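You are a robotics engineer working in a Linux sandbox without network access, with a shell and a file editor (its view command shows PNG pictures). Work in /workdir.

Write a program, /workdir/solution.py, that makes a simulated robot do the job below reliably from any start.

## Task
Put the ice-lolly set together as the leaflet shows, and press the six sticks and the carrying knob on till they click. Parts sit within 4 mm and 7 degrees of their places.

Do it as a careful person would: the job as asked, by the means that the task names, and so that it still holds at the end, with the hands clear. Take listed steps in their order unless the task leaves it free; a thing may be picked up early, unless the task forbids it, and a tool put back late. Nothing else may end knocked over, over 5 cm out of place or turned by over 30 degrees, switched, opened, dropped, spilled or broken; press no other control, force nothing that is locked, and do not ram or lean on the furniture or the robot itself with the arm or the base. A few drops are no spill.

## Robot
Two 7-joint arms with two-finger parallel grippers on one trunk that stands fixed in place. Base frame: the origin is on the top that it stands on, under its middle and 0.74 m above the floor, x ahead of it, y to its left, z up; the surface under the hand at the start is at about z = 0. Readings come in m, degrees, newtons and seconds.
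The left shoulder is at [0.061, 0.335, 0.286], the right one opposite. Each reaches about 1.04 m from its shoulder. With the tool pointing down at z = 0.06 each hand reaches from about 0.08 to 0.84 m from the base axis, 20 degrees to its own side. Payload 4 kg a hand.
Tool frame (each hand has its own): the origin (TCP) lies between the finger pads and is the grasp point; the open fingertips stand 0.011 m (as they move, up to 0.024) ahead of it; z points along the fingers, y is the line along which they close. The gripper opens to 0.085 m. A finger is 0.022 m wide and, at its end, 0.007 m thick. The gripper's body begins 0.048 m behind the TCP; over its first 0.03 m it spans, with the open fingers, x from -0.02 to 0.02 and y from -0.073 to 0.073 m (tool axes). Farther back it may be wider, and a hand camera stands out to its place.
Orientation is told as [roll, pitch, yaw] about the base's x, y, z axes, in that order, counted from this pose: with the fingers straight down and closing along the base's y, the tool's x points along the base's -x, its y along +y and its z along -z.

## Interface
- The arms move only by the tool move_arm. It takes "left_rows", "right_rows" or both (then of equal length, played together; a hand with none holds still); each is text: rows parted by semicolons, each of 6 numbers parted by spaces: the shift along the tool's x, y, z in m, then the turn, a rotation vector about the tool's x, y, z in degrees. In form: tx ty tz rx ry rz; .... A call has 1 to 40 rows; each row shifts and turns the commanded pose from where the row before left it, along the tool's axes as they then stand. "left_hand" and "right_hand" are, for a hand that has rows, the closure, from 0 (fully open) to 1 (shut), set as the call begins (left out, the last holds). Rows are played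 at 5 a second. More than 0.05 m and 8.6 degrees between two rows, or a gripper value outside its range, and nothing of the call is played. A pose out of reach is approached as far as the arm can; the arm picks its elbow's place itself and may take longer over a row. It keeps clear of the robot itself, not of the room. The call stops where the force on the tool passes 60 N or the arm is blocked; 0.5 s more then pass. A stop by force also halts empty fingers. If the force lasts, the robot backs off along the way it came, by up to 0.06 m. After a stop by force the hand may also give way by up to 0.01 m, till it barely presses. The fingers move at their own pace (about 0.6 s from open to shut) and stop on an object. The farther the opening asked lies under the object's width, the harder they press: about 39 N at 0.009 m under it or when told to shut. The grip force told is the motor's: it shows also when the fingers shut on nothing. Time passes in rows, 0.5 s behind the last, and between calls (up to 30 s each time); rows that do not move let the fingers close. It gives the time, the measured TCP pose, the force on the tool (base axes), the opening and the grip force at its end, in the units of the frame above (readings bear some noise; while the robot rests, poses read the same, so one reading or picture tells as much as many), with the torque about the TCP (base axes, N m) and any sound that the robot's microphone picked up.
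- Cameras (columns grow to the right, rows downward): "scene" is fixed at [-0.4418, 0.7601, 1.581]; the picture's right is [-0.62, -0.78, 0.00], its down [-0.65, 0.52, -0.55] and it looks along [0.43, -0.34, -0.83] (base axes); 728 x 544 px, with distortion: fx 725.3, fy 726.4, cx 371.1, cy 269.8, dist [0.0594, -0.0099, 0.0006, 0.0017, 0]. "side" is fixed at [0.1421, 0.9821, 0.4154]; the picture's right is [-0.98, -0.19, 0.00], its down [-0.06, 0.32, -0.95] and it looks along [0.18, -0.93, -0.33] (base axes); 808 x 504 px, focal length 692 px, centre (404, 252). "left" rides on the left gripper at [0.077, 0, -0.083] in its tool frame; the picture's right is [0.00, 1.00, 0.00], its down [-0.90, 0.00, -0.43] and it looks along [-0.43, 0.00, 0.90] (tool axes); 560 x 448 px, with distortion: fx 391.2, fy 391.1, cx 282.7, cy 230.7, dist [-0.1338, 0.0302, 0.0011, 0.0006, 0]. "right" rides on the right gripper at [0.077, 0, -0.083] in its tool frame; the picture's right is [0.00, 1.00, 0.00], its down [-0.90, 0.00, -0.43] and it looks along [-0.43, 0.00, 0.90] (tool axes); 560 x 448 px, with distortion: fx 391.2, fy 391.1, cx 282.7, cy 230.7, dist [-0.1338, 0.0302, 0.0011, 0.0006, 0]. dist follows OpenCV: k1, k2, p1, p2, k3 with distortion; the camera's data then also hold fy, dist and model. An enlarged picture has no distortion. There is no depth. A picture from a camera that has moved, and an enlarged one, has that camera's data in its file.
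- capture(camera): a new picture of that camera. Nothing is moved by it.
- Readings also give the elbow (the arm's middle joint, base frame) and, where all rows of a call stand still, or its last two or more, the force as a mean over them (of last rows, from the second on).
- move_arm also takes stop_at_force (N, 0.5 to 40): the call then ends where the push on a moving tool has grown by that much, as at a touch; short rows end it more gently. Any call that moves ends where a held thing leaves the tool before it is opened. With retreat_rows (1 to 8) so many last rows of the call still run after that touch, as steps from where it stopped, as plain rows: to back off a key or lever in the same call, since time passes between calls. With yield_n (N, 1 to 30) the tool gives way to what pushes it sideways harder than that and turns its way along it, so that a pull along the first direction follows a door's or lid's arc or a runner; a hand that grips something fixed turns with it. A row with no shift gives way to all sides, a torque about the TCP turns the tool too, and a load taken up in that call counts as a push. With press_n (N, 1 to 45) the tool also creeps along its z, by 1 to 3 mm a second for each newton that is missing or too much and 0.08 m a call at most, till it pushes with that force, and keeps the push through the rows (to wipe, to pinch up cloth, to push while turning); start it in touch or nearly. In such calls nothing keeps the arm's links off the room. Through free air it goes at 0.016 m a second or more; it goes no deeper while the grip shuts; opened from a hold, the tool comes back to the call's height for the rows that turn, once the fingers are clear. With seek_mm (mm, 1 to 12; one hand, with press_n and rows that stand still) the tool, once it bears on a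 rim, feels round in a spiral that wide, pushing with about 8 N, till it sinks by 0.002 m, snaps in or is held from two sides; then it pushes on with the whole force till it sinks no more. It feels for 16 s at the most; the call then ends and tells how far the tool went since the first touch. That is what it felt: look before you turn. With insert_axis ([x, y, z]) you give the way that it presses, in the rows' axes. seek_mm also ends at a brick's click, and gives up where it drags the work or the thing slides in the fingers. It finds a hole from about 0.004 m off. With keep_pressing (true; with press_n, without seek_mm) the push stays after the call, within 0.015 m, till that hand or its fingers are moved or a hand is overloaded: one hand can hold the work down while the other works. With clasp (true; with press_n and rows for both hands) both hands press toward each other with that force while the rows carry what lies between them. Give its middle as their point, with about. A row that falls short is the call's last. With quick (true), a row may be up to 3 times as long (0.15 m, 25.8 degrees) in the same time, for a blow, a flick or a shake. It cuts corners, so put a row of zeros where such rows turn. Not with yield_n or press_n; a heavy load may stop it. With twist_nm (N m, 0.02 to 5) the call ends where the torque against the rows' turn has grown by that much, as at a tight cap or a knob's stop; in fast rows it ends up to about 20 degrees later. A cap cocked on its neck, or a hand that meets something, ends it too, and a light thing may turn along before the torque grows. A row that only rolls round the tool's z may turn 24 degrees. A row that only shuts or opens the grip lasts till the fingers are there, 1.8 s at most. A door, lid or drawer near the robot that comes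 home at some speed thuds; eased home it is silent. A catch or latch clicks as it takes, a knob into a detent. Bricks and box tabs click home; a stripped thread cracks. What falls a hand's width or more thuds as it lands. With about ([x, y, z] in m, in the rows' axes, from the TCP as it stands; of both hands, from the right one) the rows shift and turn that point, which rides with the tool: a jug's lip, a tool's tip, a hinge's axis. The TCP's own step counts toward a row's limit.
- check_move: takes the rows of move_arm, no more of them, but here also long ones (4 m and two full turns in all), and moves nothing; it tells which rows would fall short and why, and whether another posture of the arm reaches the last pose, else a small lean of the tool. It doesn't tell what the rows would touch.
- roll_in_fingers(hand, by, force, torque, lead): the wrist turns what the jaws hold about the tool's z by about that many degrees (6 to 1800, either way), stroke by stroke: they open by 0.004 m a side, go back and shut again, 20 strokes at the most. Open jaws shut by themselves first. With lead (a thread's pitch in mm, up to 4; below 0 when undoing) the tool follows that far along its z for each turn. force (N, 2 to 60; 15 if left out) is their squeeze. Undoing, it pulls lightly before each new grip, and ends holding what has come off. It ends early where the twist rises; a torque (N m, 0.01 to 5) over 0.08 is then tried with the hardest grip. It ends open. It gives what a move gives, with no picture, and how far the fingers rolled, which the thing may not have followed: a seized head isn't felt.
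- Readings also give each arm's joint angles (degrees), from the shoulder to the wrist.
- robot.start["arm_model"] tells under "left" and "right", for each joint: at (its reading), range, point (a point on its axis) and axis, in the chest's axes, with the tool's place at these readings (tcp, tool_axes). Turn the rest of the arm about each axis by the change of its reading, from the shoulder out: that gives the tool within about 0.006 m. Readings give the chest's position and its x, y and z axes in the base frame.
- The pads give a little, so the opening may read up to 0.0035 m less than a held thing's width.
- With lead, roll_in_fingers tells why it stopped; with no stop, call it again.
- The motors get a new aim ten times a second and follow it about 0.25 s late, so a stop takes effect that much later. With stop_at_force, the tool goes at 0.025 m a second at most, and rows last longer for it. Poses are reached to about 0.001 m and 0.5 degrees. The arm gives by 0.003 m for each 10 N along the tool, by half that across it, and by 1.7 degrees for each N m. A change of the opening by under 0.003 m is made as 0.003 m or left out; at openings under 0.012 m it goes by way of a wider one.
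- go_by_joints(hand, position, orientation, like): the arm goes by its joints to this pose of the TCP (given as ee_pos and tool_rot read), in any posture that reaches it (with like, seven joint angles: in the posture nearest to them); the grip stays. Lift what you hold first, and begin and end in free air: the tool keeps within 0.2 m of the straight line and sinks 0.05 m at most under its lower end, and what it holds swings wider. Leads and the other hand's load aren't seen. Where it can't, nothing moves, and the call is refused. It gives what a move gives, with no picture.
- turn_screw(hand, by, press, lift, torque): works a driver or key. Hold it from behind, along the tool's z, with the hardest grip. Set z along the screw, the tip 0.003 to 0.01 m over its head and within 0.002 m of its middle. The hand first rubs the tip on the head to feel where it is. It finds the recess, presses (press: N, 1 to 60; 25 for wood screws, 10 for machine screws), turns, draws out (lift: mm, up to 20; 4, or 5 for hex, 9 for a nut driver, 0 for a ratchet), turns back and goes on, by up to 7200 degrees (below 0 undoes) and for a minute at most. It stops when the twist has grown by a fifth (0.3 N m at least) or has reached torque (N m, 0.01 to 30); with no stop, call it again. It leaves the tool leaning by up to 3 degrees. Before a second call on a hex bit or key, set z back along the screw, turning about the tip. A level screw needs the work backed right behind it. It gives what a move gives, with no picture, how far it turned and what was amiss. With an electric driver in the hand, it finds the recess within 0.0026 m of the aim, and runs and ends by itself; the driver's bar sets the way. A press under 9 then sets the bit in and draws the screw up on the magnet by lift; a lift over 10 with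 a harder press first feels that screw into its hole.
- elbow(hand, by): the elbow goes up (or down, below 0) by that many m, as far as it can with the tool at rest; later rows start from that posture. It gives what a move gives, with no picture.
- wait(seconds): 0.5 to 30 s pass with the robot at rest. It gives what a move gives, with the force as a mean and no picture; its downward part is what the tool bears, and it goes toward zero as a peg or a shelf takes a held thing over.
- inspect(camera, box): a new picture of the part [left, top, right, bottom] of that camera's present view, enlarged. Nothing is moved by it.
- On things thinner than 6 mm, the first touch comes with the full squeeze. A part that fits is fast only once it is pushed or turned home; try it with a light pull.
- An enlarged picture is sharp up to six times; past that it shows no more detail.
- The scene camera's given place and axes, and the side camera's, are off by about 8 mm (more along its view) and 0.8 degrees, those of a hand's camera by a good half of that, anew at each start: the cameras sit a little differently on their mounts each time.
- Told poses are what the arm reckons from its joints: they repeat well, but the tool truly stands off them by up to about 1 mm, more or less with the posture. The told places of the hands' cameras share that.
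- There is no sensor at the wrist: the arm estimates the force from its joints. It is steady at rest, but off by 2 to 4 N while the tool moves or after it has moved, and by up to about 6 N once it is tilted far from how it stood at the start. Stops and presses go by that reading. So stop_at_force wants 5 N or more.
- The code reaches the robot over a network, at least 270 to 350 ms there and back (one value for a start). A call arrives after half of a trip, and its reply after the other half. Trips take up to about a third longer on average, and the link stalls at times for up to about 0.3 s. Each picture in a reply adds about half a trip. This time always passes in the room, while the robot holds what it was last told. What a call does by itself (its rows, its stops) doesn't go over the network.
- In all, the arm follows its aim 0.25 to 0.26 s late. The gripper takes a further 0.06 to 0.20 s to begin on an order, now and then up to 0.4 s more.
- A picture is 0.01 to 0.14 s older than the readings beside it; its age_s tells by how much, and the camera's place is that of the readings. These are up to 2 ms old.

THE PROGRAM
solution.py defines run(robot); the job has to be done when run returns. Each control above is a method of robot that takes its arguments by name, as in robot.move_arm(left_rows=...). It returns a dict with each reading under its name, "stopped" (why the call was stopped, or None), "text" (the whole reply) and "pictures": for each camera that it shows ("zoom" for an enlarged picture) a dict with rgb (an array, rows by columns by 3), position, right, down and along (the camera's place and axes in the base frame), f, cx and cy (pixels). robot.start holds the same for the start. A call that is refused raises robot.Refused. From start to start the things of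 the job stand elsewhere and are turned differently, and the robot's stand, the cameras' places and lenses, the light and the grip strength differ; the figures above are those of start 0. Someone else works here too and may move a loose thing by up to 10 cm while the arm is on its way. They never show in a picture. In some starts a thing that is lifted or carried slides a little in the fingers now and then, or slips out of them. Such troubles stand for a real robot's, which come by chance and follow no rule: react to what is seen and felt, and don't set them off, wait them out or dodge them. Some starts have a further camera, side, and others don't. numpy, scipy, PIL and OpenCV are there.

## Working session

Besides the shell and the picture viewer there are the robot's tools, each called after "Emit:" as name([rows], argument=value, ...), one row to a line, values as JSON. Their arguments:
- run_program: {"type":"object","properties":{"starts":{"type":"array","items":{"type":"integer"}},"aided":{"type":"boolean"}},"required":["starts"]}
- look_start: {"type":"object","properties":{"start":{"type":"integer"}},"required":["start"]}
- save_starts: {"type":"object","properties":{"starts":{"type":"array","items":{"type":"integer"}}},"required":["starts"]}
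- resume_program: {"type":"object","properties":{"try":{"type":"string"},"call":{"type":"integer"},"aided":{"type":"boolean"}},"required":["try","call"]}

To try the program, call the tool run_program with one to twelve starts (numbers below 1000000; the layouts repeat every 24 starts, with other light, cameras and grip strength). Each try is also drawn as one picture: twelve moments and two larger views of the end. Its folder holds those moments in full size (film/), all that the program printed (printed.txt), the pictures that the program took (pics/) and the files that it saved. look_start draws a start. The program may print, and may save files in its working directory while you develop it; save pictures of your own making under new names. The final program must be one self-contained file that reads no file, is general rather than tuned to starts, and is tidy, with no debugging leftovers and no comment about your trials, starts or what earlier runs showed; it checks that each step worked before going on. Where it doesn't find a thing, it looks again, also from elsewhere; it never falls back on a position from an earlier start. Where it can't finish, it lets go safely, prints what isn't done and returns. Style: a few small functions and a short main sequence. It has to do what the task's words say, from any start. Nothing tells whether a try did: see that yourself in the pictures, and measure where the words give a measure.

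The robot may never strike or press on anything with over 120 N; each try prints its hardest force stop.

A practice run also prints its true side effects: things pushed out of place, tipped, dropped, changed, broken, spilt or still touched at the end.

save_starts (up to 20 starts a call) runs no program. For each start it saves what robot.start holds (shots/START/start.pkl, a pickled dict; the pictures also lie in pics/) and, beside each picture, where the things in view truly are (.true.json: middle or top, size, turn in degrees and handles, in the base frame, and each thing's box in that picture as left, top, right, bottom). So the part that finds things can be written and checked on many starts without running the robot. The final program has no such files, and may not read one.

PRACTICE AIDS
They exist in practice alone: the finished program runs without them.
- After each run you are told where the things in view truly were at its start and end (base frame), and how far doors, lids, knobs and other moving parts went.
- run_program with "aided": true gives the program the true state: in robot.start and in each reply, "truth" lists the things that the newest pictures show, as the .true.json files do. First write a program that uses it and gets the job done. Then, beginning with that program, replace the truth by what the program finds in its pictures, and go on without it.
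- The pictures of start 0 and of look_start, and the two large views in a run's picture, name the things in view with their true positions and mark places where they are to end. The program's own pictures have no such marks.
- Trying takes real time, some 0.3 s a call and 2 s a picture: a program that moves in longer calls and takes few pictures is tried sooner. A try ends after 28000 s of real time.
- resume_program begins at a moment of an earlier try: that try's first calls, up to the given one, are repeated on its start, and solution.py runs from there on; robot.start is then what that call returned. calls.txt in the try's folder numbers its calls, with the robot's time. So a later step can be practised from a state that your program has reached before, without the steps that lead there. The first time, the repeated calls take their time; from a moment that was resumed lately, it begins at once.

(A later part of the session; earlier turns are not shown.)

```bash
cd /workdir; dev/L 19 61 435 560 200 | grep -v "go_by\| \. "; echo; dev/L 19 50 1000 1060 200 | grep -v "go_by\| \. "; echo; dev/L 19 55 300 410 200 | grep -v "go_by\| \. " | grep -v "check_hold\|target"; grep -h "leant\|blocked" runs/019*/log.txt | head -3
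```

```text
210   440 refit rack v210 sup 0.69 d -0.3 0.1 -0.1 0.0 -0.0 -0.0 at 286.0 69.5 84.4 0.0 -0.0 -90.1
210   440 refit pink mould v210 sup 0.67 d 0.4 -0.2 -0.6 -0.4 -0.1 -0.2 at 245.8 69.1 19.8 -0.4 -0.1 -90.4
210   440 plan_picking 0.6s ('13', 'pink mould', '448.8 349.3 -1.3 0.0 -0.2 93.8', 'left', 26.9, 40.9, '448.9 349.0 98.7 0.0 -0.2 93.8')
215   453 refit pink mould v215 sup 0.51 d -0.6 -0.5 0.3 -0.2 0.4 0.3 at 449.4 348.8 -1.0 -0.2 0.2 94.1
215   453 PRINT the pink mould lies otherwise than it seemed
216   455 route 1s ['448.5 348.8 183.7', '350.0 300.0 404.0', '329.2 330.0 594.9']
220   465 plan_picking 0.6s ('13', 'pink mould', '387.1 340.2 6.2 -0.4 -0.2 89.5', 'left', 26.9, 40.9, '386.4 339.8 106.2 0.4 0.2 -90.5')
224   473 refit pink mould v224 sup 0.49 d -0.7 1.0 -0.1 0.5 -0.1 0.4 at 386.0 339.6 6.2 0.1 -0.4 89.9
224   473 PRINT the pink mould lies otherwise than it seemed
228   484 plan_picking 0.6s ('14', 'pink mould', '448.3 349.1 -0.0 0.0 -0.1 94.1', 'left', 26.9, 40.9, '448.3 349.1 99.9 -0.0 0.1 -85.9')
228   484 route 1s ['329.2 329.9 595.0', '350.0 300.0 404.5', '448.3 349.0 184.9']
233   494 refit pink mould v233 sup 0.52 d 0.6 -0.9 -0.4 -0.3 -0.6 -0.0 at 449.1 349.8 -0.4 -0.3 -0.6 94.1
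233   494 PRINT the pink mould lies otherwise than it seemed
234   497 route 1s ['448.3 349.1 184.9', '350.0 300.0 404.5', '329.2 330.0 594.9']
238   506 plan_picking 0.6s ('13', 'pink mould', '385.1 338.6 5.4 0.6 0.1 90.3', 'left', 26.9, 40.9, '386.2 338.7 105.3 0.6 0.1 90.3')
242   515 refit pink mould v242 sup 0.47 d 0.8 -2.0 1.3 -0.6 0.4 -0.2 at 387.1 339.3 6.7 0.0 0.5 90.1
242   515 PRINT the pink mould lies otherwise than it seemed
246   526 plan_picking 0.6s ('14', 'pink mould', '452.3 415.1 6.2 0.3 -0.4 103.9', 'left', 26.9, 40.9, '452.9 414.5 106.1 0.3 -0.4 103.9')
246   526 route 2s ['329.6 330.2 594.1', '350.0 300.0 191.1', '453.4 413.9 191.1']
251   536 refit pink mould v251 sup 0.00 NONE at 452.3 415.1 6.2 0.3 -0.4 103.9
251   536 PRINT the pink mould lies otherwise than it seemed
252   539 route 1s ['453.2 413.6 191.1', '350.0 300.0 191.1', '329.2 330.0 594.9']
256   549 plan_picking 0.6s ('14', 'pink mould', '386.9 340.2 6.4 -0.3 -0.2 89.9', 'left', 26.9, 40.9, '386.4 343.4 108.0 0.3 -9.8 -90.1')
260   556 refit pink mould v260 sup 0.55 d -1.1 0.8 0.2 0.5 0.2 0.0 at 386.2 339.1 6.6 0.2 0.0 89.9

454  1003 refit rack v454 sup 0.44 d -0.2 0.1 0.0 0.0 -0.0 -0.1 at 334.9 70.8 84.5 0.0 -0.0 -90.3
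454  1003 refit white stick v454 sup 0.41 d -0.4 -0.9 0.1 -0.0 -0.1 -0.2 at 294.0 71.5 106.5 -0.0 -0.1 -90.4
454  1003 plan_picking 0.7s ('16', 'white stick', '249.4 -221.3 12.5 103.9 -1.3 -106.4', 'left', 48.5, 62.5, '247.2 -220.4 24.4 1.3 1.9 163.6')
454  1003 SHIFT white stick 249.4 -221.3 12.5 103.9 -1.3 -106.4 -> 165.9 -187.7 12.5 103.9 -1.3 -110.5
454  1003 plan_picking 0.6s ('16', 'white stick', '165.9 -187.7 12.5 103.9 -1.3 -110.5', 'left', 48.5, 62.5, '163.8 -186.6 24.4 1.3 1.9 159.5')
459  1015 refit white stick v459 sup 0.00 NONE at 165.9 -187.7 12.5 103.9 -1.3 -110.5
459  1015 PRINT the white stick lies otherwise than it seemed
464  1026 plan_picking 0.5s ('15', 'white stick', '242.8 -219.2 13.5 77.0 -0.6 -109.6', 'left', 48.5, 62.5, '240.8 -218.4 26.3 0.6 1.0 160.4')
464  1026 route 1s ['330.0 330.0 594.7', '440.0 150.0 418.8', '239.7 -217.0 126.7']
469  1036 refit white stick v469 sup 0.34 d -0.3 0.3 -1.0 -0.2 3.6 0.8 at 243.9 -219.3 13.6 76.8 -0.5 -106.0
469  1036 PRINT the white stick lies otherwise than it seemed
470  1038 route 1s ['240.4 -216.3 126.5', '440.0 150.0 419.1', '329.2 330.0 594.9']
475  1048 plan_picking 0.9s ('19', 'white stick', '248.7 -220.7 12.4 103.9 -0.3 -106.4', 'left', 48.5, 62.5, '246.5 -220.0 24.3 -0.3 -1.9 -16.4')
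480  1060 refit white stick v480 sup 0.63 d -0.4 -0.4 -1.1 -0.7 0.2 0.1 at 250.0 -220.7 12.3 103.2 -0.5 -106.3

138   306 refit rack v138 sup 0.67 d -0.1 -0.3 0.6 0.1 0.0 0.0 at 351.3 71.5 84.6 0.1 0.0 -86.6
138   306 plan_picking 0.6s ('12', 'yellow mould', '470.5 505.0 0.8 -1.3 1.8 130.6', 'left', 49, 63, '466.9 505.8 98.0 1.8 1.3 -139.3')
138   306 SHIFT yellow mould 470.5 505.0 0.8 -1.3 1.8 130.6 -> 498.7 569.2 0.8 -1.3 1.8 130.5
138   306 plan_picking 0.6s ('13', 'yellow mould', '498.7 569.2 0.8 -1.3 1.8 130.5', 'left', 49, 63, '495.1 570.0 98.0 1.8 1.3 -139.5')
142   314 refit yellow mould v142 sup 0.00 NONE at 498.7 569.2 0.8 -1.3 1.8 130.5
142   314 PRINT the yellow mould lies otherwise than it seemed
143   317 route 0s ['491.9 570.1 182.7', '440.0 450.0 182.7', '329.2 330.0 594.9']
146   324 plan_picking 0.7s ('12', 'yellow mould', '466.7 505.7 -0.5 0.3 -0.1 129.3', 'left', 49, 63, '467.2 505.9 96.8 -0.1 -0.3 -140.7')
146   324 route 0s ['329.0 330.7 594.8', '440.0 450.0 181.8', '467.7 506.1 181.8']
150   330 refit yellow mould v150 sup 0.45 d 0.1 -0.8 -0.6 -0.7 -0.1 -0.2 at 467.3 506.3 -1.1 -0.4 -0.2 129.1
159   346 refit yellow mould v159 sup 0.57 d -0.3 1.4 0.5 1.4 0.0 0.5 at 390.2 73.5 105.2 1.5 -0.0 94.0
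168   370 refit yellow mould v159 sup 0.62 d -0.1 0.3 0.9 0.9 -0.1 0.3 at 391.2 73.7 105.6 1.0 -0.1 93.8
168   370 refit rack v159 sup 0.66 d 0.4 -0.4 0.2 0.0 0.0 0.1 at 351.2 71.0 84.2 -0.0 -0.0 -86.6
174   379 refit rack v174 sup 0.60 d -0.0 0.1 0.1 0.0 0.0 0.0 at 351.3 71.0 84.3 0.0 0.0 -86.6
174   379 refit yellow mould v174 sup 0.63 d 0.5 -0.1 -0.8 0.2 0.0 0.1 at 391.2 72.9 19.5 0.2 0.0 -86.5
174   379 plan_picking 0.3s ('11', 'yellow mould', '588.0 349.4 -1.3 -0.9 0.5 79.0', 'left', 26.9, 40.9, '586.6 350.4 98.7 -0.9 0.5 79.0')
174   379 SHIFT yellow mould 588.0 349.4 -1.3 -0.9 0.5 79.0 -> 582.8 413.4 -1.3 -0.9 0.5 87.5
174   379 plan_picking 0.4s ('10', 'yellow mould', '582.8 413.4 -1.3 -0.9 0.5 87.5', 'left', 26.9, 40.9, '581.3 414.3 98.7 0.9 -0.5 -92.5')
174   379 route 1s ['389.8 73.7 231.3', '440.0 150.0 231.7', '580.0 415.0 231.9']
179   389 refit yellow mould v179 sup 0.01 NONE at 582.8 413.4 -1.3 -0.9 0.5 87.5
179   389 PRINT the yellow mould lies otherwise than it seemed
180   392 route 0s ['579.8 414.8 183.0', '440.0 300.0 183.0', '329.2 330.0 594.9']
184   402 plan_picking 0.3s ('11', 'yellow mould', '586.4 350.8 0.3 0.3 0.2 79.6', 'left', 26.9, 40.9, '586.9 351.0 100.3 0.3 0.2 79.6')
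184   402 route 1s ['330.2 329.6 594.2', '440.0 300.0 237.7', '587.3 351.1 237.7']
```

```bash
cd /workdir; wc -l src/*; cat src/a_geometry.py src/b_kinds.py
```

```text
  194 src/a_geometry.py
   73 src/b_kinds.py
  372 src/b_vision.py
  238 src/c_arm.py
  193 src/d_cell.py
  498 src/e_job.py
 1568 total
"""Put the ice-lolly set together: rack on the stand, six moulds, six sticks, carrying knob.

Lengths are in mm and angles in degrees; a pose is a 4 x 4 matrix. Things are found by fitting
their outlines to the hand cameras' pictures. A part that lies on its side is picked up with one
hand and passed to the other, which can then set it in upright.
"""
from copy import copy
from functools import lru_cache
from itertools import product

import cv2
import numpy as np
from numpy.linalg import inv, norm
from scipy.spatial import ConvexHull
from scipy.spatial.transform import Rotation


class Setback(Exception):
    """A step did not work out; it may be tried again after a fresh look."""


class BadHold(Setback):
    """The part in the hand has to be put down and taken anew."""


class Refusal(Setback):
    """The robot did not accept a call."""


class Moved(Setback):
    """The stand has to be searched for."""


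# ---------------------------------------------------------------- poses and shapes

def frame(x=0, y=0, z=0, roll=0, pitch=0, yaw=0):
    pose = np.eye(4)
    pose[:3, :3] = Rotation.from_euler('xyz', [roll, pitch, yaw], degrees=True).as_matrix()
    pose[:3, 3] = x, y, z
    return pose


def motion(step):
    """The pose for a shift and a rotation vector."""
    pose = frame(*step[:3])
    pose[:3, :3] = Rotation.from_rotvec(step[3:], degrees=True).as_matrix()
    return pose


def step_between(start, end):
    """The shift and the rotation vector from one pose to another, in the axes of the first."""
    change = inv(start) @ end
    return np.r_[change[:3, 3], Rotation.from_matrix(change[:3, :3]).as_rotvec(degrees=True)]


def alike(pose, other, shift, turn):
    step = step_between(pose, other)
    return norm(step[:3]) < shift and norm(step[3:]) < turn


def apply(pose, points):
    return np.asarray(points) @ pose[:3, :3].T + pose[:3, 3]


def apply_each(poses, points):
    return points @ poses[:, :3, :3].transpose(0, 2, 1) + poses[:, None, :3, 3]


def unit(vectors):
    return vectors / (norm(vectors, axis=-1, keepdims=True) + 1e-12)


def oval(a, b, z, at=(0, 0), power=3.5, count=24):
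    angles = np.arange(count) * 2 * np.pi / count
    cos, sin = np.cos(angles), np.sin(angles)
    scale = (abs(cos) ** power + abs(sin) ** power) ** (-1 / power)
    return np.c_[at[0] + a * cos * scale, at[1] + b * sin * scale, np.full(count, z)]


def circle(radius, z, at=(0, 0), count=20):
    return oval(radius, radius, z, at, 2, count)


def loft(rings, solid=True):
    """Edges (two ends, two face normals) and convex pieces of the skin over a row of rings."""
    rings = np.array(rings, float)
    ahead = np.roll(rings, -1, 1)
    faces = unit(np.cross(ahead[1:] - rings[:-1], rings[1:] - ahead[:-1]))
    axis = unit(np.cross(rings[0], ahead[0]).sum(0))
    lid = np.broadcast_to(axis, rings[:1].shape)
    skin = np.concatenate([-lid, faces, lid])
    around = np.stack([rings, ahead, skin[:-1], skin[1:]], 2)
    along = np.stack([rings[:-1], rings[1:], faces, np.roll(faces, 1, 1)], 2)
    pieces = [rings[i:i + 2].reshape(-1, 3) for i in range(len(rings) - 1)
              if solid and (rings[i + 1] - rings[i]).mean(0) @ axis > 0.1]
    return np.concatenate([around, along]).reshape(-1, 4, 3), pieces


def box(xs, ys, zs):
    (x0, x1), (y0, y1) = sorted(xs), sorted(ys)
    return loft([[(x0, y0, z), (x1, y0, z), (x1, y1, z), (x0, y1, z)] for z in sorted(zs)])


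def prism(outline, half, pose=np.eye(4)):
    """A plate of half that thickness along y, with an anticlockwise outline in x and z."""
    return loft([apply(pose, [(x, y, z) for x, z in outline]) for y in (half, -half)])


def hole(ring):
    """The rim of an opening in a level face."""
    edges = loft([ring - [0, 0, 1], ring], solid=False)[0][len(ring):2 * len(ring)]
    edges[:, 2] *= -1
    return edges, []


class Shape:
    """Points along a body's edges, and the convex pieces that fill it."""

    def __init__(self, parts, spacing=2.0):
        edges = np.concatenate([edges for edges, _ in parts])
        counts = np.maximum(1, np.round(norm(edges[:, 1] - edges[:, 0], axis=1) / spacing)).astype(int)
        share = np.concatenate([(np.arange(count) + 0.5) / count for count in counts])[:, None]
        start, end, self.face, self.other_face = np.repeat(edges, counts, 0).transpose(1, 0, 2)
        self.points, self.tangents = start + share * (end - start), unit(end - start)
        self.sharp = (self.face * self.other_face).sum(1) < 0.85
        self.pieces = [piece for _, pieces in parts for piece in pieces]
        hulls = [np.unique(ConvexHull(piece).equations.round(4), axis=0) for piece in self.pieces]
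        self.planes = np.concatenate(hulls)
        self.first_planes = np.cumsum([0] + [len(hull) for hull in hulls[:-1]])
        corners = np.concatenate(self.pieces)
        self.centre = (corners.min(0) + corners.max(0)) / 2
        self.radius = norm(corners - self.centre, axis=1).max()
        self.probes = self.points[np.unique((self.points / 4).round(), axis=0, return_index=True)[1]]

    def distance(self, points):
        heights = points @ self.planes[:, :3].T + self.planes[:, 3]
        return np.maximum.reduceat(heights, self.first_planes, 1).min(1)

    def hides(self, points, eye, margin):
        """Which lines of sight run through the shape, grown by the margin."""
        depth = margin - points @ self.planes[:, :3].T - self.planes[:, 3]
        slope = (eye - points) @ self.planes[:, :3].T + 1e-9
        enter = np.maximum.reduceat(np.where(slope < 0, depth / slope, 0), self.first_planes, 1)
        leave = np.minimum.reduceat(np.where(slope > 0, depth / slope, 1), self.first_planes, 1)
        return (np.maximum(enter, 0) < np.minimum(leave, 1)).any(1)

    def outline(self, eye, most=400):
        """Indices of the edge points that show from there."""
        sight = eye - self.points
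        front, other_front = (sight * self.face).sum(1) > 0, (sight * self.other_face).sum(1) > 0
        index = np.flatnonzero((front != other_front) | (front & self.sharp))
        index = index[::1 + len(index) // most]
        return index[~self.hides(self.points[index], eye, -0.15)]

    @lru_cache(None)
    def sketch(self, *sight):
        """Indices of 64 of the edge points that show from that direction."""
        index = self.outline(self.centre + 400 * unit(np.array(sight)), 120)
        return index[np.linspace(0, len(index) - 1, 64).astype(int)]


class Body:
    """A shape at a pose; the things of the job also have a kind."""

    def __init__(self, shape, pose=np.eye(4), kind=None):
        self.shape, self.pose, self.kind = shape, pose, kind

    @property
    def centre(self):
        return apply(self.pose, self.shape.centre)

    def at(self, pose):
        return Body(self.shape, pose, self.kind)

    def distance(self, points):
        return self.shape.distance(apply(inv(self.pose), points))

    def gap(self, other):
        return min(a.distance(apply(b.pose, b.shape.probes)).min() for a, b in ((self, other), (other, self)))


def lowest(bodies):
    return min(apply(body.pose, body.shape.probes)[:, 2].min() for body in bodies)


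def clearance(bodies, obstacles, enough):
    """The least gap between two groups of bodies, but no more than enough."""
    for body, obstacle in product(bodies, obstacles):
        small, large = sorted((body, obstacle), key=lambda each: each.shape.radius)
        if large.distance(small.centre[None])[0] - small.shape.radius < enough:
            enough = min(enough, body.gap(obstacle))
    return enough


# ---------------------------------------------------------------- the things of the job

class Kind:
    """A sort of thing: its shape and colour, the poses in which it rests, and a height on its axis that shows."""

    def __init__(self, name, colour, parts, mark, rests=(np.eye(4),), turns=(0, 180)):
        self.name, self.colour, self.mark, self.rests, self.turns = name, colour, (0, 0, mark), rests, turns
        self.shape = Shape(parts)
        self.large = self.shape.radius > 100


def stand_parts():
    parts = [box((-120, 120), (-65, 65), (0, 5))]
    for side in (1, -1):
        parts += [box((-120, 120), (side * 61.5, side * 64.5), (5, 13.5)),
                  box((side * 102, side * 114), (-29, 29), (5, 84))]
    return parts + [loft([circle(r, z, peg, 12) for r, z in ((4, 84), (4, 96), (2.7, 98))]) for peg in PEGS]


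def rack_parts():
    return ([box((-120, 120), (-62, 62), (0, 6)),
             loft([circle(r, z) for r, z in ((10, 6), (10, 26), (5, 26), (5, 37.3), (4.1, 38))])]
            + [hole(oval(21.9, 12.35, 6, slot)) for slot in SLOTS]
            + [hole(oval(4.63, 4.63, 6, peg, 20, 8)) for peg in PEGS])


def mould_parts():
    rings = (13.9, 6, 0), (16.5, 8.6, 4.5), (20.8, 11.8, 70), (24.5, 13.45, 70), (24.5, 13.45, 86)
    return [loft([oval(*ring) for ring in rings]), hole(oval(19.15, 10.5, 86))]


def stick_parts(half_handle):
    rings = (15.25, 7.7, -5), (16.9, 8.5, -3), (16.9, 8.5, 0), (24.25, 13.25, 0), (24.25, 13.25, 3.8)
    handle = half_handle + [(-x, z) for x, z in half_handle[-2::-1]]
    return [loft([oval(*ring) for ring in rings]), box((-4.5, 4.5), (-1.2, 1.2), (-54, -5)), prism(handle, 4.7)]


def knob_parts():
    return [loft([circle(r, z) for r, z in ((8.9, 0), (8.9, 14), (6.4, 45.8), (14, 45.8), (14, 57.7), (9.1, 62))])]


def leaflet_parts():
    edges, pieces = prism([(0, 0), (192, 0), (152, 265)], 210)
    return [(edges[(edges[:, 2:, 0] < -0.5).any(1)], pieces)]


def block_parts(height):
    holes = [hole(oval(20, 11, height, at)) for at in product((-75, 0, 75), (-31, 31))]
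    return [box((-112, 112), (-58, 58), (0, height))] + holes


PEGS = list(product((-108, 108), (-18, 18)))
SLOTS = list(product((0, -66, 66), (-40, 40)))
GREEN_HANDLE = [(8, 3.8), (8.6, 16.3), (15.4, 27.4), (7, 23.9), (7.75, 36.2), (3, 30.8), (0, 40.5)]
WHITE_HANDLE = [(7.85, 3.8), (8.9, 15.7), (12.9, 26.1), (9.4, 35.2), (0, 39)]
MOULD_RESTS = frame(z=4), frame(y=43, z=8.4, roll=86), frame(x=-43, z=16, pitch=83)
STICK_RESTS = frame(z=62), frame(z=13, roll=102), frame(z=13, roll=78)
KNOB_RESTS = frame(z=30), frame(), frame(y=31, z=9, roll=84)

STAND = Kind('stand', 'blue', stand_parts(), 5)
LEAFLET = Kind('leaflet', 'white', leaflet_parts(), 5, turns=(-20, 20))
MOULD_BLOCK = Kind('mould block', 'wood', block_parts(36), 36)
STICK_BLOCK = Kind('stick block', 'wood', block_parts(62) + [box((-97, -53), (-115, -58), (0, 30))], 62,
                   turns=(-150, -30))
RACK = Kind('rack', 'white', rack_parts(), 6, (frame(z=18), frame()))
YELLOW_MOULD = Kind('yellow mould', 'yellow', mould_parts(), 43, MOULD_RESTS)
PINK_MOULD = Kind('pink mould', 'pink', mould_parts(), 43, MOULD_RESTS)
GREEN_STICK = Kind('green stick', 'green', stick_parts(GREEN_HANDLE), 4, STICK_RESTS)
WHITE_STICK = Kind('white stick', 'white', stick_parts(WHITE_HANDLE), 4, STICK_RESTS)
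KNOB = Kind('knob', 'blue', knob_parts(), 50, KNOB_RESTS, (0, 1))
MOULDS, STICKS = (YELLOW_MOULD, PINK_MOULD), (GREEN_STICK, WHITE_STICK)
```

```bash
cd /workdir; cat src/b_vision.py
```

```text
# ---------------------------------------------------------------- seeing

# hue from, hue to, saturation from, saturation to, brightness from
COLOURS = {'blue': (175, 225, 0.25, 1, 0.1), 'green': (85, 165, 0.25, 1, 0.1), 'pink': (315, 368, 0.25, 1, 0.1),
           'yellow': (35, 62, 0.5, 1, 0.1), 'wood': (20, 40, 0.25, 0.85, 0.1), 'white': (0, 360, 0, 0.2, 0.25)}
BEARINGS = 12
LIKELY = 0.25  # the least support for a thing to count as seen
TABLE = (40, 720), (-590, 680)
# How far a fit may stray from its guess: three shifts and three turns.
LEVEL = np.array([30, 30, 0.01, 0.01, 0.01, 10])
RESTING = np.array([10, 10, 3, 3, 3, 10])
ASSEMBLY_SLACK = np.array([3, 3, 0.3, 0.01, 0.01, 2])
FALLEN = np.array([10, 10, 10, 15, 15, 15])
IN_HAND = np.array([4, 1, 4, 1.5, 8, 2.5])
CLOSE_UP = np.array([4, 4, 1.5, 2, 2, 6])
OFFERED = np.array([3, 3, 3, 1.5, 1.5, 1.5])
IN_SLOT = np.array([0.7, 0.7, 0.2, 0.2, 0.2, 1.5])
CAMERA_SLACK = np.array([6, 6, 8, 1, 1, 1])


def grown(image, radius):
    return cv2.dilate(image, cv2.getStructuringElement(cv2.MORPH_ELLIPSE, (2 * radius + 1, 2 * radius + 1)))


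def colour_bits(rgb):
    """For each pixel, one bit for each colour that is found close by."""
    greys = rgb[(rgb.min(2) > 0.7 * rgb.max(2)) & (abs(rgb.max(2) - 0.55) < 0.35)]
    cast = np.median(greys, 0) if len(greys) > 2000 else np.ones(3, np.float32)
    hue, saturation, value = cv2.split(cv2.cvtColor(rgb * (cast.mean() / cast), cv2.COLOR_RGB2HSV))
    masks = [((hue - low) % 360 <= high - low) & (saturation >= pale) & (saturation <= full) & (value > dark)
             for low, high, pale, full, dark in COLOURS.values()]
    return sum(grown(mask.astype(np.uint8), 3) << bit for bit, mask in enumerate(masks))


def edge_field(image):
    """For each pixel, the strength of the edge there and the cosine and sine of twice its bearing, in hundredths."""
    right, down = (cv2.Sobel(image, cv2.CV_32F, *order, scale=1 / 8) for order in ((1, 0), (0, 1)))
    xx, xy, yy = (cv2.GaussianBlur((a * b).sum(2), (0, 0), 1) for a, b in ((right, right), (right, down), (down, down)))
    energy = xx + yy + 1e-9
    field = np.dstack([np.clip((np.sqrt(energy) - 0.003) / 0.008, 0, 1), (xx - yy) / energy, 2 * xy / energy])
    return np.round(100 * field).astype(np.int8)


def edge_trust(field, bearing):
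    """How surely (0 to 1) there is an edge whose normal has that bearing, in radians."""
    strength, cos, sin = np.moveaxis(field, -1, 0) * np.float32(0.01)
    return strength * np.clip(cos * np.float32(np.cos(2 * bearing)) + sin * np.float32(np.sin(2 * bearing)), 0, 1) ** 2


class View:
    """A picture of a hand camera, with what is needed to lay shapes over it."""

    def __init__(self, picture, arm):
        self.arm, self.picture = arm, picture
        self.told = frame(*np.array(picture['position']) * 1000)
        self.told[:3, :3] = Rotation.from_matrix(np.c_[picture['right'], picture['down'], picture['along']]).as_matrix()
        self.size = np.array(picture['rgb'].shape[1::-1])
        image = cv2.GaussianBlur(np.sqrt(picture['rgb'].astype(np.float32) / 255), (0, 0), 0.8)
        self.image, self.colours, self.edges = (image * 65000).astype(np.uint16), colour_bits(image ** 2), edge_field(image)
        self.blockers = arm.bodies()[:1] + arm.cell.partner(arm).bodies()

    @property
    def pose(self):
        return self.told @ self.arm.camera_error

    @property
    def eye(self):
        return self.pose[:3, 3]

    def project(self, points):
        seen, lens = apply(inv(self.pose), points), self.picture
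        x, y = (seen[..., i] / np.maximum(seen[..., 2], 1) for i in (0, 1))
        k1, k2, p1, p2 = lens['dist'][:4]
        square = np.minimum(x * x + y * y, 1.5)
        scale = 1 + k1 * square + k2 * square ** 2
        column = lens['f'] * (x * scale + 2 * p1 * x * y + p2 * (square + 2 * x * x)) + lens['cx']
        row = lens['fy'] * (y * scale + 2 * p2 * x * y + p1 * (square + 2 * y * y)) + lens['cy']
        return np.stack([column, row], -1) - 0.5

    def shows(self, points, others):
        """Which points lie in the picture with nothing in front of them."""
        pixels = self.project(points)
        shown = ((pixels > 4) & (pixels < self.size - 5)).all(1)
        sight = unit(points - self.eye)
        for body in self.blockers + others:
            towards = body.centre - self.eye
            near = np.flatnonzero(shown & (norm(np.cross(sight, towards), axis=1) < body.shape.radius + 2))
            if len(near):
                local = inv(body.pose)
                shown[near] = ~body.shape.hides(apply(local, points[near]), apply(local, self.eye), 1.2)
        return shown

    def covers(self, body):
        """Whether any of the body can be in the picture."""
        x, y, z = apply(inv(self.pose), body.centre)
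        return max(abs(x) - 0.82 * z, abs(y) - 0.66 * z) < 1.3 * body.shape.radius

    def sample(self, image, pixels):
        whole = np.minimum(np.maximum((pixels + 0.5).astype(np.int32), 0), self.size - 1)
        return image[whole[..., 1], whole[..., 0]]

    def coloured(self, kind):
        return self.colours >> list(COLOURS).index(kind.colour) & 1

    def silhouette(self, body):
        mask = np.zeros(self.size[::-1], np.uint8)
        for piece in body.shape.pieces:
            cv2.fillConvexPoly(mask, cv2.convexHull(self.project(apply(body.pose, piece)).astype(np.int32)), 1)
        return mask

    def unhidden(self):
        """The pixels that the fingers leave free, without the picture's border."""
        return cv2.erode(1 - self.silhouette(self.blockers[0]), np.ones((7, 7)), borderValue=0)

    def surround(self, body, others):
        """For the pixels of a band round the body, whether they have its colour where no other thing explains that."""
        mask = self.silhouette(body)
        band = cv2.dilate(mask, np.ones((17, 17))) > cv2.dilate(mask, np.ones((11, 11)))
        for other in others:
            if other.kind and (other.kind is LEAFLET or other.kind.colour == body.kind.colour) and self.covers(other):
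                band &= cv2.dilate(self.silhouette(other), np.ones((9, 9))) == 0
        return self.coloured(body.kind)[band]

    def without(self, bodies):
        """A copy of the view in which the edges of these things, and the leaflet's print, are rubbed out."""
        view, known = copy(self), np.zeros(self.size[::-1], np.uint8)
        for body in filter(self.covers, bodies):
            points = apply(body.pose, body.shape.points[body.shape.outline(apply(inv(body.pose), self.eye), 4000)])
            columns, rows = self.project(points[self.shows(points, [])]).round().astype(int).T
            known[rows, columns] = 1
            known |= self.silhouette(body) * (body.kind is LEAFLET)
        view.edges = self.edges * (1 - grown(known, 3)).astype(np.int8)[..., None]
        return view

    def edges_of(self, kind, count):
        """For so many bearings, how surely each pixel lies on such an edge next to the kind's colour."""
        edges = self.edges * (self.coloured(kind) & self.unhidden()).astype(np.int8)[..., None]
        return [edge_trust(edges, bearing) for bearing in np.arange(count) * np.pi / count]

    def clutter(self, kind):
        """For each pixel, how dense such edges are round it, where they run more than one way."""
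        layers = np.array([cv2.blur(layer, (45, 45)) for layer in self.edges_of(kind, 4)])
        return np.sqrt(np.minimum(layers, np.roll(layers, 2, 0)).sum(0).clip(0))

    @lru_cache(8)
    def response(self, kind, radius):
        """Such edges at half size, spread so that a rough guess meets them (64 stands for none, 0 for out of sight);
        and at full size, where the kind might be at all."""
        layers = np.array([cv2.blur(grown(layer, radius), (2 * radius + 1,) * 2)[::2, ::2]
                           for layer in self.edges_of(kind, BEARINGS)])
        layers -= 0.5 * layers.mean(0)
        busy = np.array([cv2.blur(layer, (21, 21)) for layer in layers.clip(0)])
        both_ways = np.minimum(busy, np.roll(busy, BEARINGS // 2, 0)).max(0) > 0.025
        likely = both_ways.repeat(2, 0).repeat(2, 1) if kind in (RACK, WHITE_STICK) else grown(self.coloured(kind), 4)
        return (64.5 + 100 * layers).astype(np.uint8) * self.unhidden()[::2, ::2], likely > 0

    def bearings(self, points, tangents):
        along = self.project(points + tangents) - self.project(points)
        return np.arctan2(along[..., 0], -along[..., 1])

    def votes(self, kind, layers, poses, shifts):
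        """For each shift of each pose: the response summed along the outline, and the number of points."""
        sights = unit(apply_each(inv(poses), self.eye[None])[:, 0] - kind.shape.centre)
        index = np.array([kind.shape.sketch(*sight) for sight in np.round(7 * sights).tolist()])
        points = apply_each(poses, kind.shape.points[index])
        tangents = apply_each(poses, kind.shape.points[index] + kind.shape.tangents[index]) - points
        layer = np.round(self.bearings(points, tangents) * BEARINGS / np.pi).astype(np.int32) % BEARINGS
        base, *moved = (self.project(points + step) / 2 for step in np.eye(4, 3, k=-1))
        column, row = (np.clip(np.c_[np.ones(len(shifts)), shifts].astype(np.float32) @ np.float32(
            [base[..., i] + 0.5, *((each - base)[..., i] for each in moved)]).reshape(4, -1), 0, layers.shape[2 - i] - 1)
            .astype(np.int32) for i in (0, 1))
        values = layers.take((layer.ravel() * layers.shape[1] + row) * layers.shape[2] + column).reshape(-1, *index.shape)
        count = np.count_nonzero(values, 2)
        return (values.sum(2, dtype=np.int32) - 64 * count) / 100, count

    def outline(self, body):
        index = body.shape.outline(apply(inv(body.pose), self.eye))
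        return apply(body.pose, body.shape.points[index]), body.shape.tangents[index] @ body.pose[:3, :3].T

    def match(self, body, others, reach):
        """For each edge point that shows: the way across the edge, the distance to the picture's edge, a weight."""
        points, tangents = self.outline(body) if self.covers(body) else np.zeros((2, 0, 3))
        shown = self.shows(points, others) if len(points) else []
        if sum(shown) < 5:
            return np.zeros((0, 3)), np.zeros((0, 3)), *np.zeros((3, 0))
        points, across = points[shown], unit(np.cross(points - self.eye, tangents))[shown]
        pixels = self.project(points)
        along = unit(self.project(points + tangents[shown]) - pixels)
        normal = along[:, ::-1] * [1, -1]
        scale = ((self.project(points + across) - pixels) * normal).sum(1)
        radius = max(2, round(reach * np.median(abs(scale))))
        offsets = np.arange(-radius - 1, radius + 1.1, 0.5)
        lines = (pixels[:, None] + offsets[:, None] * normal[:, None]).astype(np.float32)
        profile = sum(cv2.remap(self.image, lines + np.float32(shift * along[:, None]), None, cv2.INTER_LINEAR)
                      .astype(np.float32) for shift in (-1.5, 0, 1.5))
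        slope = norm(profile[:, 2:] - profile[:, :-2], axis=2)
        before, here, after = slope[:, :-2], slope[:, 1:-1], slope[:, 2:]
        appeal = np.sqrt(here) * ((here > before) & (here >= after)) * np.exp(-(offsets[2:-2] / radius) ** 2)
        trust = edge_trust(self.sample(self.edges, lines[:, 2:-2]), np.arctan2(normal[:, 1:], normal[:, :1]))
        trust *= self.sample(self.coloured(body.kind), lines[:, 2:-2])
        appeal *= trust
        best = np.arange(len(points)), appeal.argmax(1)
        shift = 0.25 * (before - after)[best] / np.minimum((before - 2 * here + after)[best], -1e-9)
        weight = trust[best] * (appeal[best] > 0)
        return points, across, (offsets[2:-2][best[1]] + np.clip(shift, -0.5, 0.5)) / scale, abs(scale), weight


def fit(body, views, others, slack, reaches, pivot=None, calibrate=False):
    """The body moved so that its edges lie on those of the pictures; may also mend the camera's place."""
    pivot = frame(*body.centre) if pivot is None else pivot
    guess, state = inv(pivot) @ body.pose, np.zeros(12)
    stiffness = np.r_[slack, CAMERA_SLACK if calibrate else np.full(6, 1e-6)] ** -2.0
    for reach in reaches:
        equations = []
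        for view in views:
            points, across, misfit, scale, weight = view.match(body, others, reach)
            rows = [np.c_[across @ at[:3, :3], np.radians(np.cross(points - at[:3, 3], across) @ at[:3, :3])]
                    for at in (pivot @ frame(*state[:3]), view.pose)]
            equations.append(np.c_[np.c_[rows[0], -rows[1], misfit] * scale[:, None], weight,
                                   np.maximum(0.5, reach * scale / 4)])
        equations = np.concatenate(equations)
        rows, (misfit, weight, spread) = equations[:, :12], equations[:, 12:].T
        step = np.zeros(12)
        for _ in range(4):
            trusted = rows.T * weight / (1 + ((misfit - rows @ step) / spread) ** 2) / (4 * spread) ** 2
            step = np.linalg.solve(trusted @ rows + np.diag(stiffness), trusted @ misfit - stiffness * state)
        state += step
        body = body.at(pivot @ motion(state[:6]) @ guess)
        if calibrate:
            views[0].arm.camera_error = views[0].arm.camera_error @ motion(step[6:])
    return body


def support(body, views, others):
    """The share of the body's edges that the pictures bear out, for the direction that fares worst."""
    found, shown = np.zeros(3), np.zeros(3)
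    for view in views:
        points, across, misfit, scale, weight = view.match(body, others, 2.5)
        shares = (across @ body.pose[:3, :3]) ** 2
        found += np.sqrt(weight) / (1 + (misfit / np.maximum(0.7, 1.1 / scale)) ** 4) @ shares
        shown += shares.sum(0)
    return (found / (shown + 15))[np.argsort(shown)[1:]].min()


def merit(body, views, others):
    """The support, less some where the body's colour goes on beyond its outline."""
    bands = [view.surround(body, others) for view in views if body.kind.colour != 'white' and view.covers(body)]
    return support(body, views, others) - 0.6 * sum(map(np.sum, bands)) / (1 + sum(map(len, bands)))


def plausible(body, others):
    """Whether the body could be there: not afloat, and not deep in another thing unless it stands in a hole."""
    rivals, height = [other for other in others if other.kind], lowest([body])
    if height < -5 or any(other.distance(apply(body.pose, [body.kind.mark]))[0] < 0 for other in rivals):
        return False
    if abs(body.pose[2, 2]) < 0.8 and clearance([body], rivals, 0) < -7:
        return False
    return height < 6 or clearance([body], others, 5) < 5 or body.kind.large


def grid(region, stride):
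    return np.stack(np.meshgrid(*(np.arange(*limits, stride) for limits in region)), -1).reshape(-1, 3)


def guesses(kind, poses, spots, views, others, stride, most):
    """Of these poses, shifted to these spots, those that put the kind's outline on edges of its colour."""
    marks = spots + apply_each(poses, np.array([kind.mark])).mean(0)
    layers, masks = zip(*(view.response(kind, stride // 2) for view in views))
    shown = np.array([view.shows(marks, others) for view in views])
    likely = shown & [view.sample(mask, view.project(marks)) for view, mask in zip(views, masks)]
    keep = likely.any(0) & (2 * likely.sum(0) >= shown.sum(0))
    spots, shown = spots[keep], shown[:, keep]
    tiles = np.unique(spots // (12 * stride), axis=0, return_inverse=True)[1].ravel()
    results = []
    for tile, first in product(np.unique(tiles), range(0, len(poses), 100)):
        group, batch = spots[tiles == tile], poses[first:first + 100]
        middle, tally = group.mean(0), np.zeros((2, len(group), len(batch)))
        for view, response, sees in zip(views, layers, shown[:, tiles == tile]):
            if sees.any():
                tally[:, sees] += view.votes(kind, response, frame(*middle) @ batch, (group - middle)[sees])
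        scores = tally[0] / (tally[1] + 30)
        results += [(scores[:, i].max(), frame(*group[scores[:, i].argmax()]) @ batch[i]) for i in np.argsort(-scores.max(0))[:8]]
    chosen = []
    for _, pose in sorted(results, key=lambda result: -result[0]):
        if len(chosen) < most and not any(alike(pose, other.pose, 3 * stride, 3 * stride) for other in chosen):
            chosen.append(Body(kind.shape, pose, kind))
    return chosen


def resting_guesses(kind, rest, views, others, region, most):
    stride = 8 if kind.large else 4
    turns = kind.turns if rest[2, 2] > 0.99 else (0, 360)
    width = norm(apply(rest, kind.shape.points)[:, :2], axis=1).max()
    poses = np.array([frame(yaw=yaw) @ rest for yaw in np.arange(*turns, 100 * stride / width)])
    return guesses(kind, poses, grid((*region, (0, 1)), stride), views, others, stride, most)


def resting_fits(kind, views, others, most, rests, region=TABLE):
    """Places where things of the kind may rest in one of those ways."""
    slack, reaches = (LEVEL, (10, 7, 4, 2, 1.5)) if kind.large else (RESTING, (5, 4, 3, 2, 1.5))
    return [fit(guess, views, others, slack, reaches)
            for rest in rests for guess in resting_guesses(kind, rest, views, others, region, 4 + 4 * most)]


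def suspect_spots(kind, views, others, stride):
    """The places above the table round which the pictures agree most on edges of the kind's colour."""
    spots = grid((*TABLE, (8, 150)), stride)
    signs = np.array([view.sample(view.clutter(kind), view.project(spots)) for view in views])
    index = np.argsort(-signs.max(0))[:100000]
    shown = np.concatenate([[view.shows(spots[some], others) for view in views] for some in np.array_split(index, 8)], 1)
    evidence = (signs[:, index] * shown).sum(0) / (shown.sum(0) + 0.5)
    return spots[index[np.argsort(-evidence)[:2500]]]


def fallen_fits(kind, views, others, most):
    """Places where things of the kind may have come to lie in any way at all, on or against other things."""
    stride, step, steepest, spin = (8, 8, 41, 6) if kind.large else (6, 13, 181, 30)
    poses = np.array([frame(pitch=tilt, yaw=heading) @ frame(yaw=turn - heading) @ frame(z=-kind.mark[2])
                      for tilt in range(0, steepest, step) for turn in np.arange(*kind.turns, spin)
                      for heading in np.linspace(0, 360, int(360 / step * np.sin(np.radians(tilt))) + 1, endpoint=False)])
    rubbed = [view.without(others) for view in views]
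    rough = guesses(kind, poses, suspect_spots(kind, rubbed, others, stride), rubbed, others, stride, 20 + 20 * most)
    fits = [fit(guess, views, others, FALLEN, (8, 6, 5, 4, 3, 2, 1.5)) for guess in rough]
    fits = sorted((body for body in fits if plausible(body, others)), key=lambda body: -merit(body, views, others))
    return fits + [better for body in fits[:2 + most] if (better := refit(body, views, others, FALLEN))]


def best_of(fits, views, others, most=1):
    """Up to so many of the fits that the pictures bear out and that can all be true."""
    found = []
    for body in sorted(fits, key=lambda body: -merit(body, views, others)):
        if len(found) < most and plausible(body, others + found) and support(body, views, others + found) > LIKELY:
            found.append(body)
    return found


def find(kind, views, others, rests, region=TABLE):
    """The likeliest thing of the kind that rests in one of those ways, or None."""
    fits = resting_fits(kind, views, others, 1, rests, region)
    fits += [better for body in fits[:2] if (better := refit(body, views, others, LEVEL))]
    return next(iter(best_of(fits, views, others)), None)


def facing(body, other):
    """The body turned about its axis to face as the other does, as far as that leaves it looking the same."""
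    change = inv(body.pose) @ other.pose
    turn = np.degrees(np.arctan2(change[1, 0] - change[0, 1], change[0, 0] + change[1, 1]))
    return body.at(body.pose @ frame(yaw=turn if body.kind is KNOB else 180 * round(turn / 180)))


def refit(body, views, others, slack, pivot=None):
    """The best of several fits from around the body's last known pose, or None if it is not seen there."""
    pivot = frame(*body.centre) if pivot is None else pivot
    nudges = [np.zeros(6)] + [times * np.eye(6)[i] * min(1.5 * slack[i], 5 if i < 3 else 9)
                              for i in np.flatnonzero(slack >= 3) for times in (1, -1, 2, -2)[:4 if slack[i] >= 8 else 2]]
    fits = [fit(body.at(pivot @ motion(nudge) @ inv(pivot) @ body.pose), views, others, slack,
                (4, 3, 2, 1.2, 0.8), pivot) for nudge in nudges]
    best = fits[np.argmax([merit(each, views, others) - 0.02 * nudge.any() for each, nudge in zip(fits, nudges)])]
    return facing(best, body) if support(best, views, others) > LIKELY else None


def table_edge(views, others, axis, places, span):
    """Where along the axis the table ends: at the longest straight edge across it."""
    scores = np.zeros(len(places))
    for (i, place), view in product(enumerate(places), views):
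        points = np.zeros((60, 3))
        points[:, axis], points[:, 1 - axis] = place, np.linspace(*span, 60)
        strength = edge_trust(view.sample(view.edges, view.project(points)), view.bearings(points, np.eye(3)[1 - axis]))
        scores[i] += strength[view.shows(points, others)].sum()
    return places[np.argmax(scores)]
```

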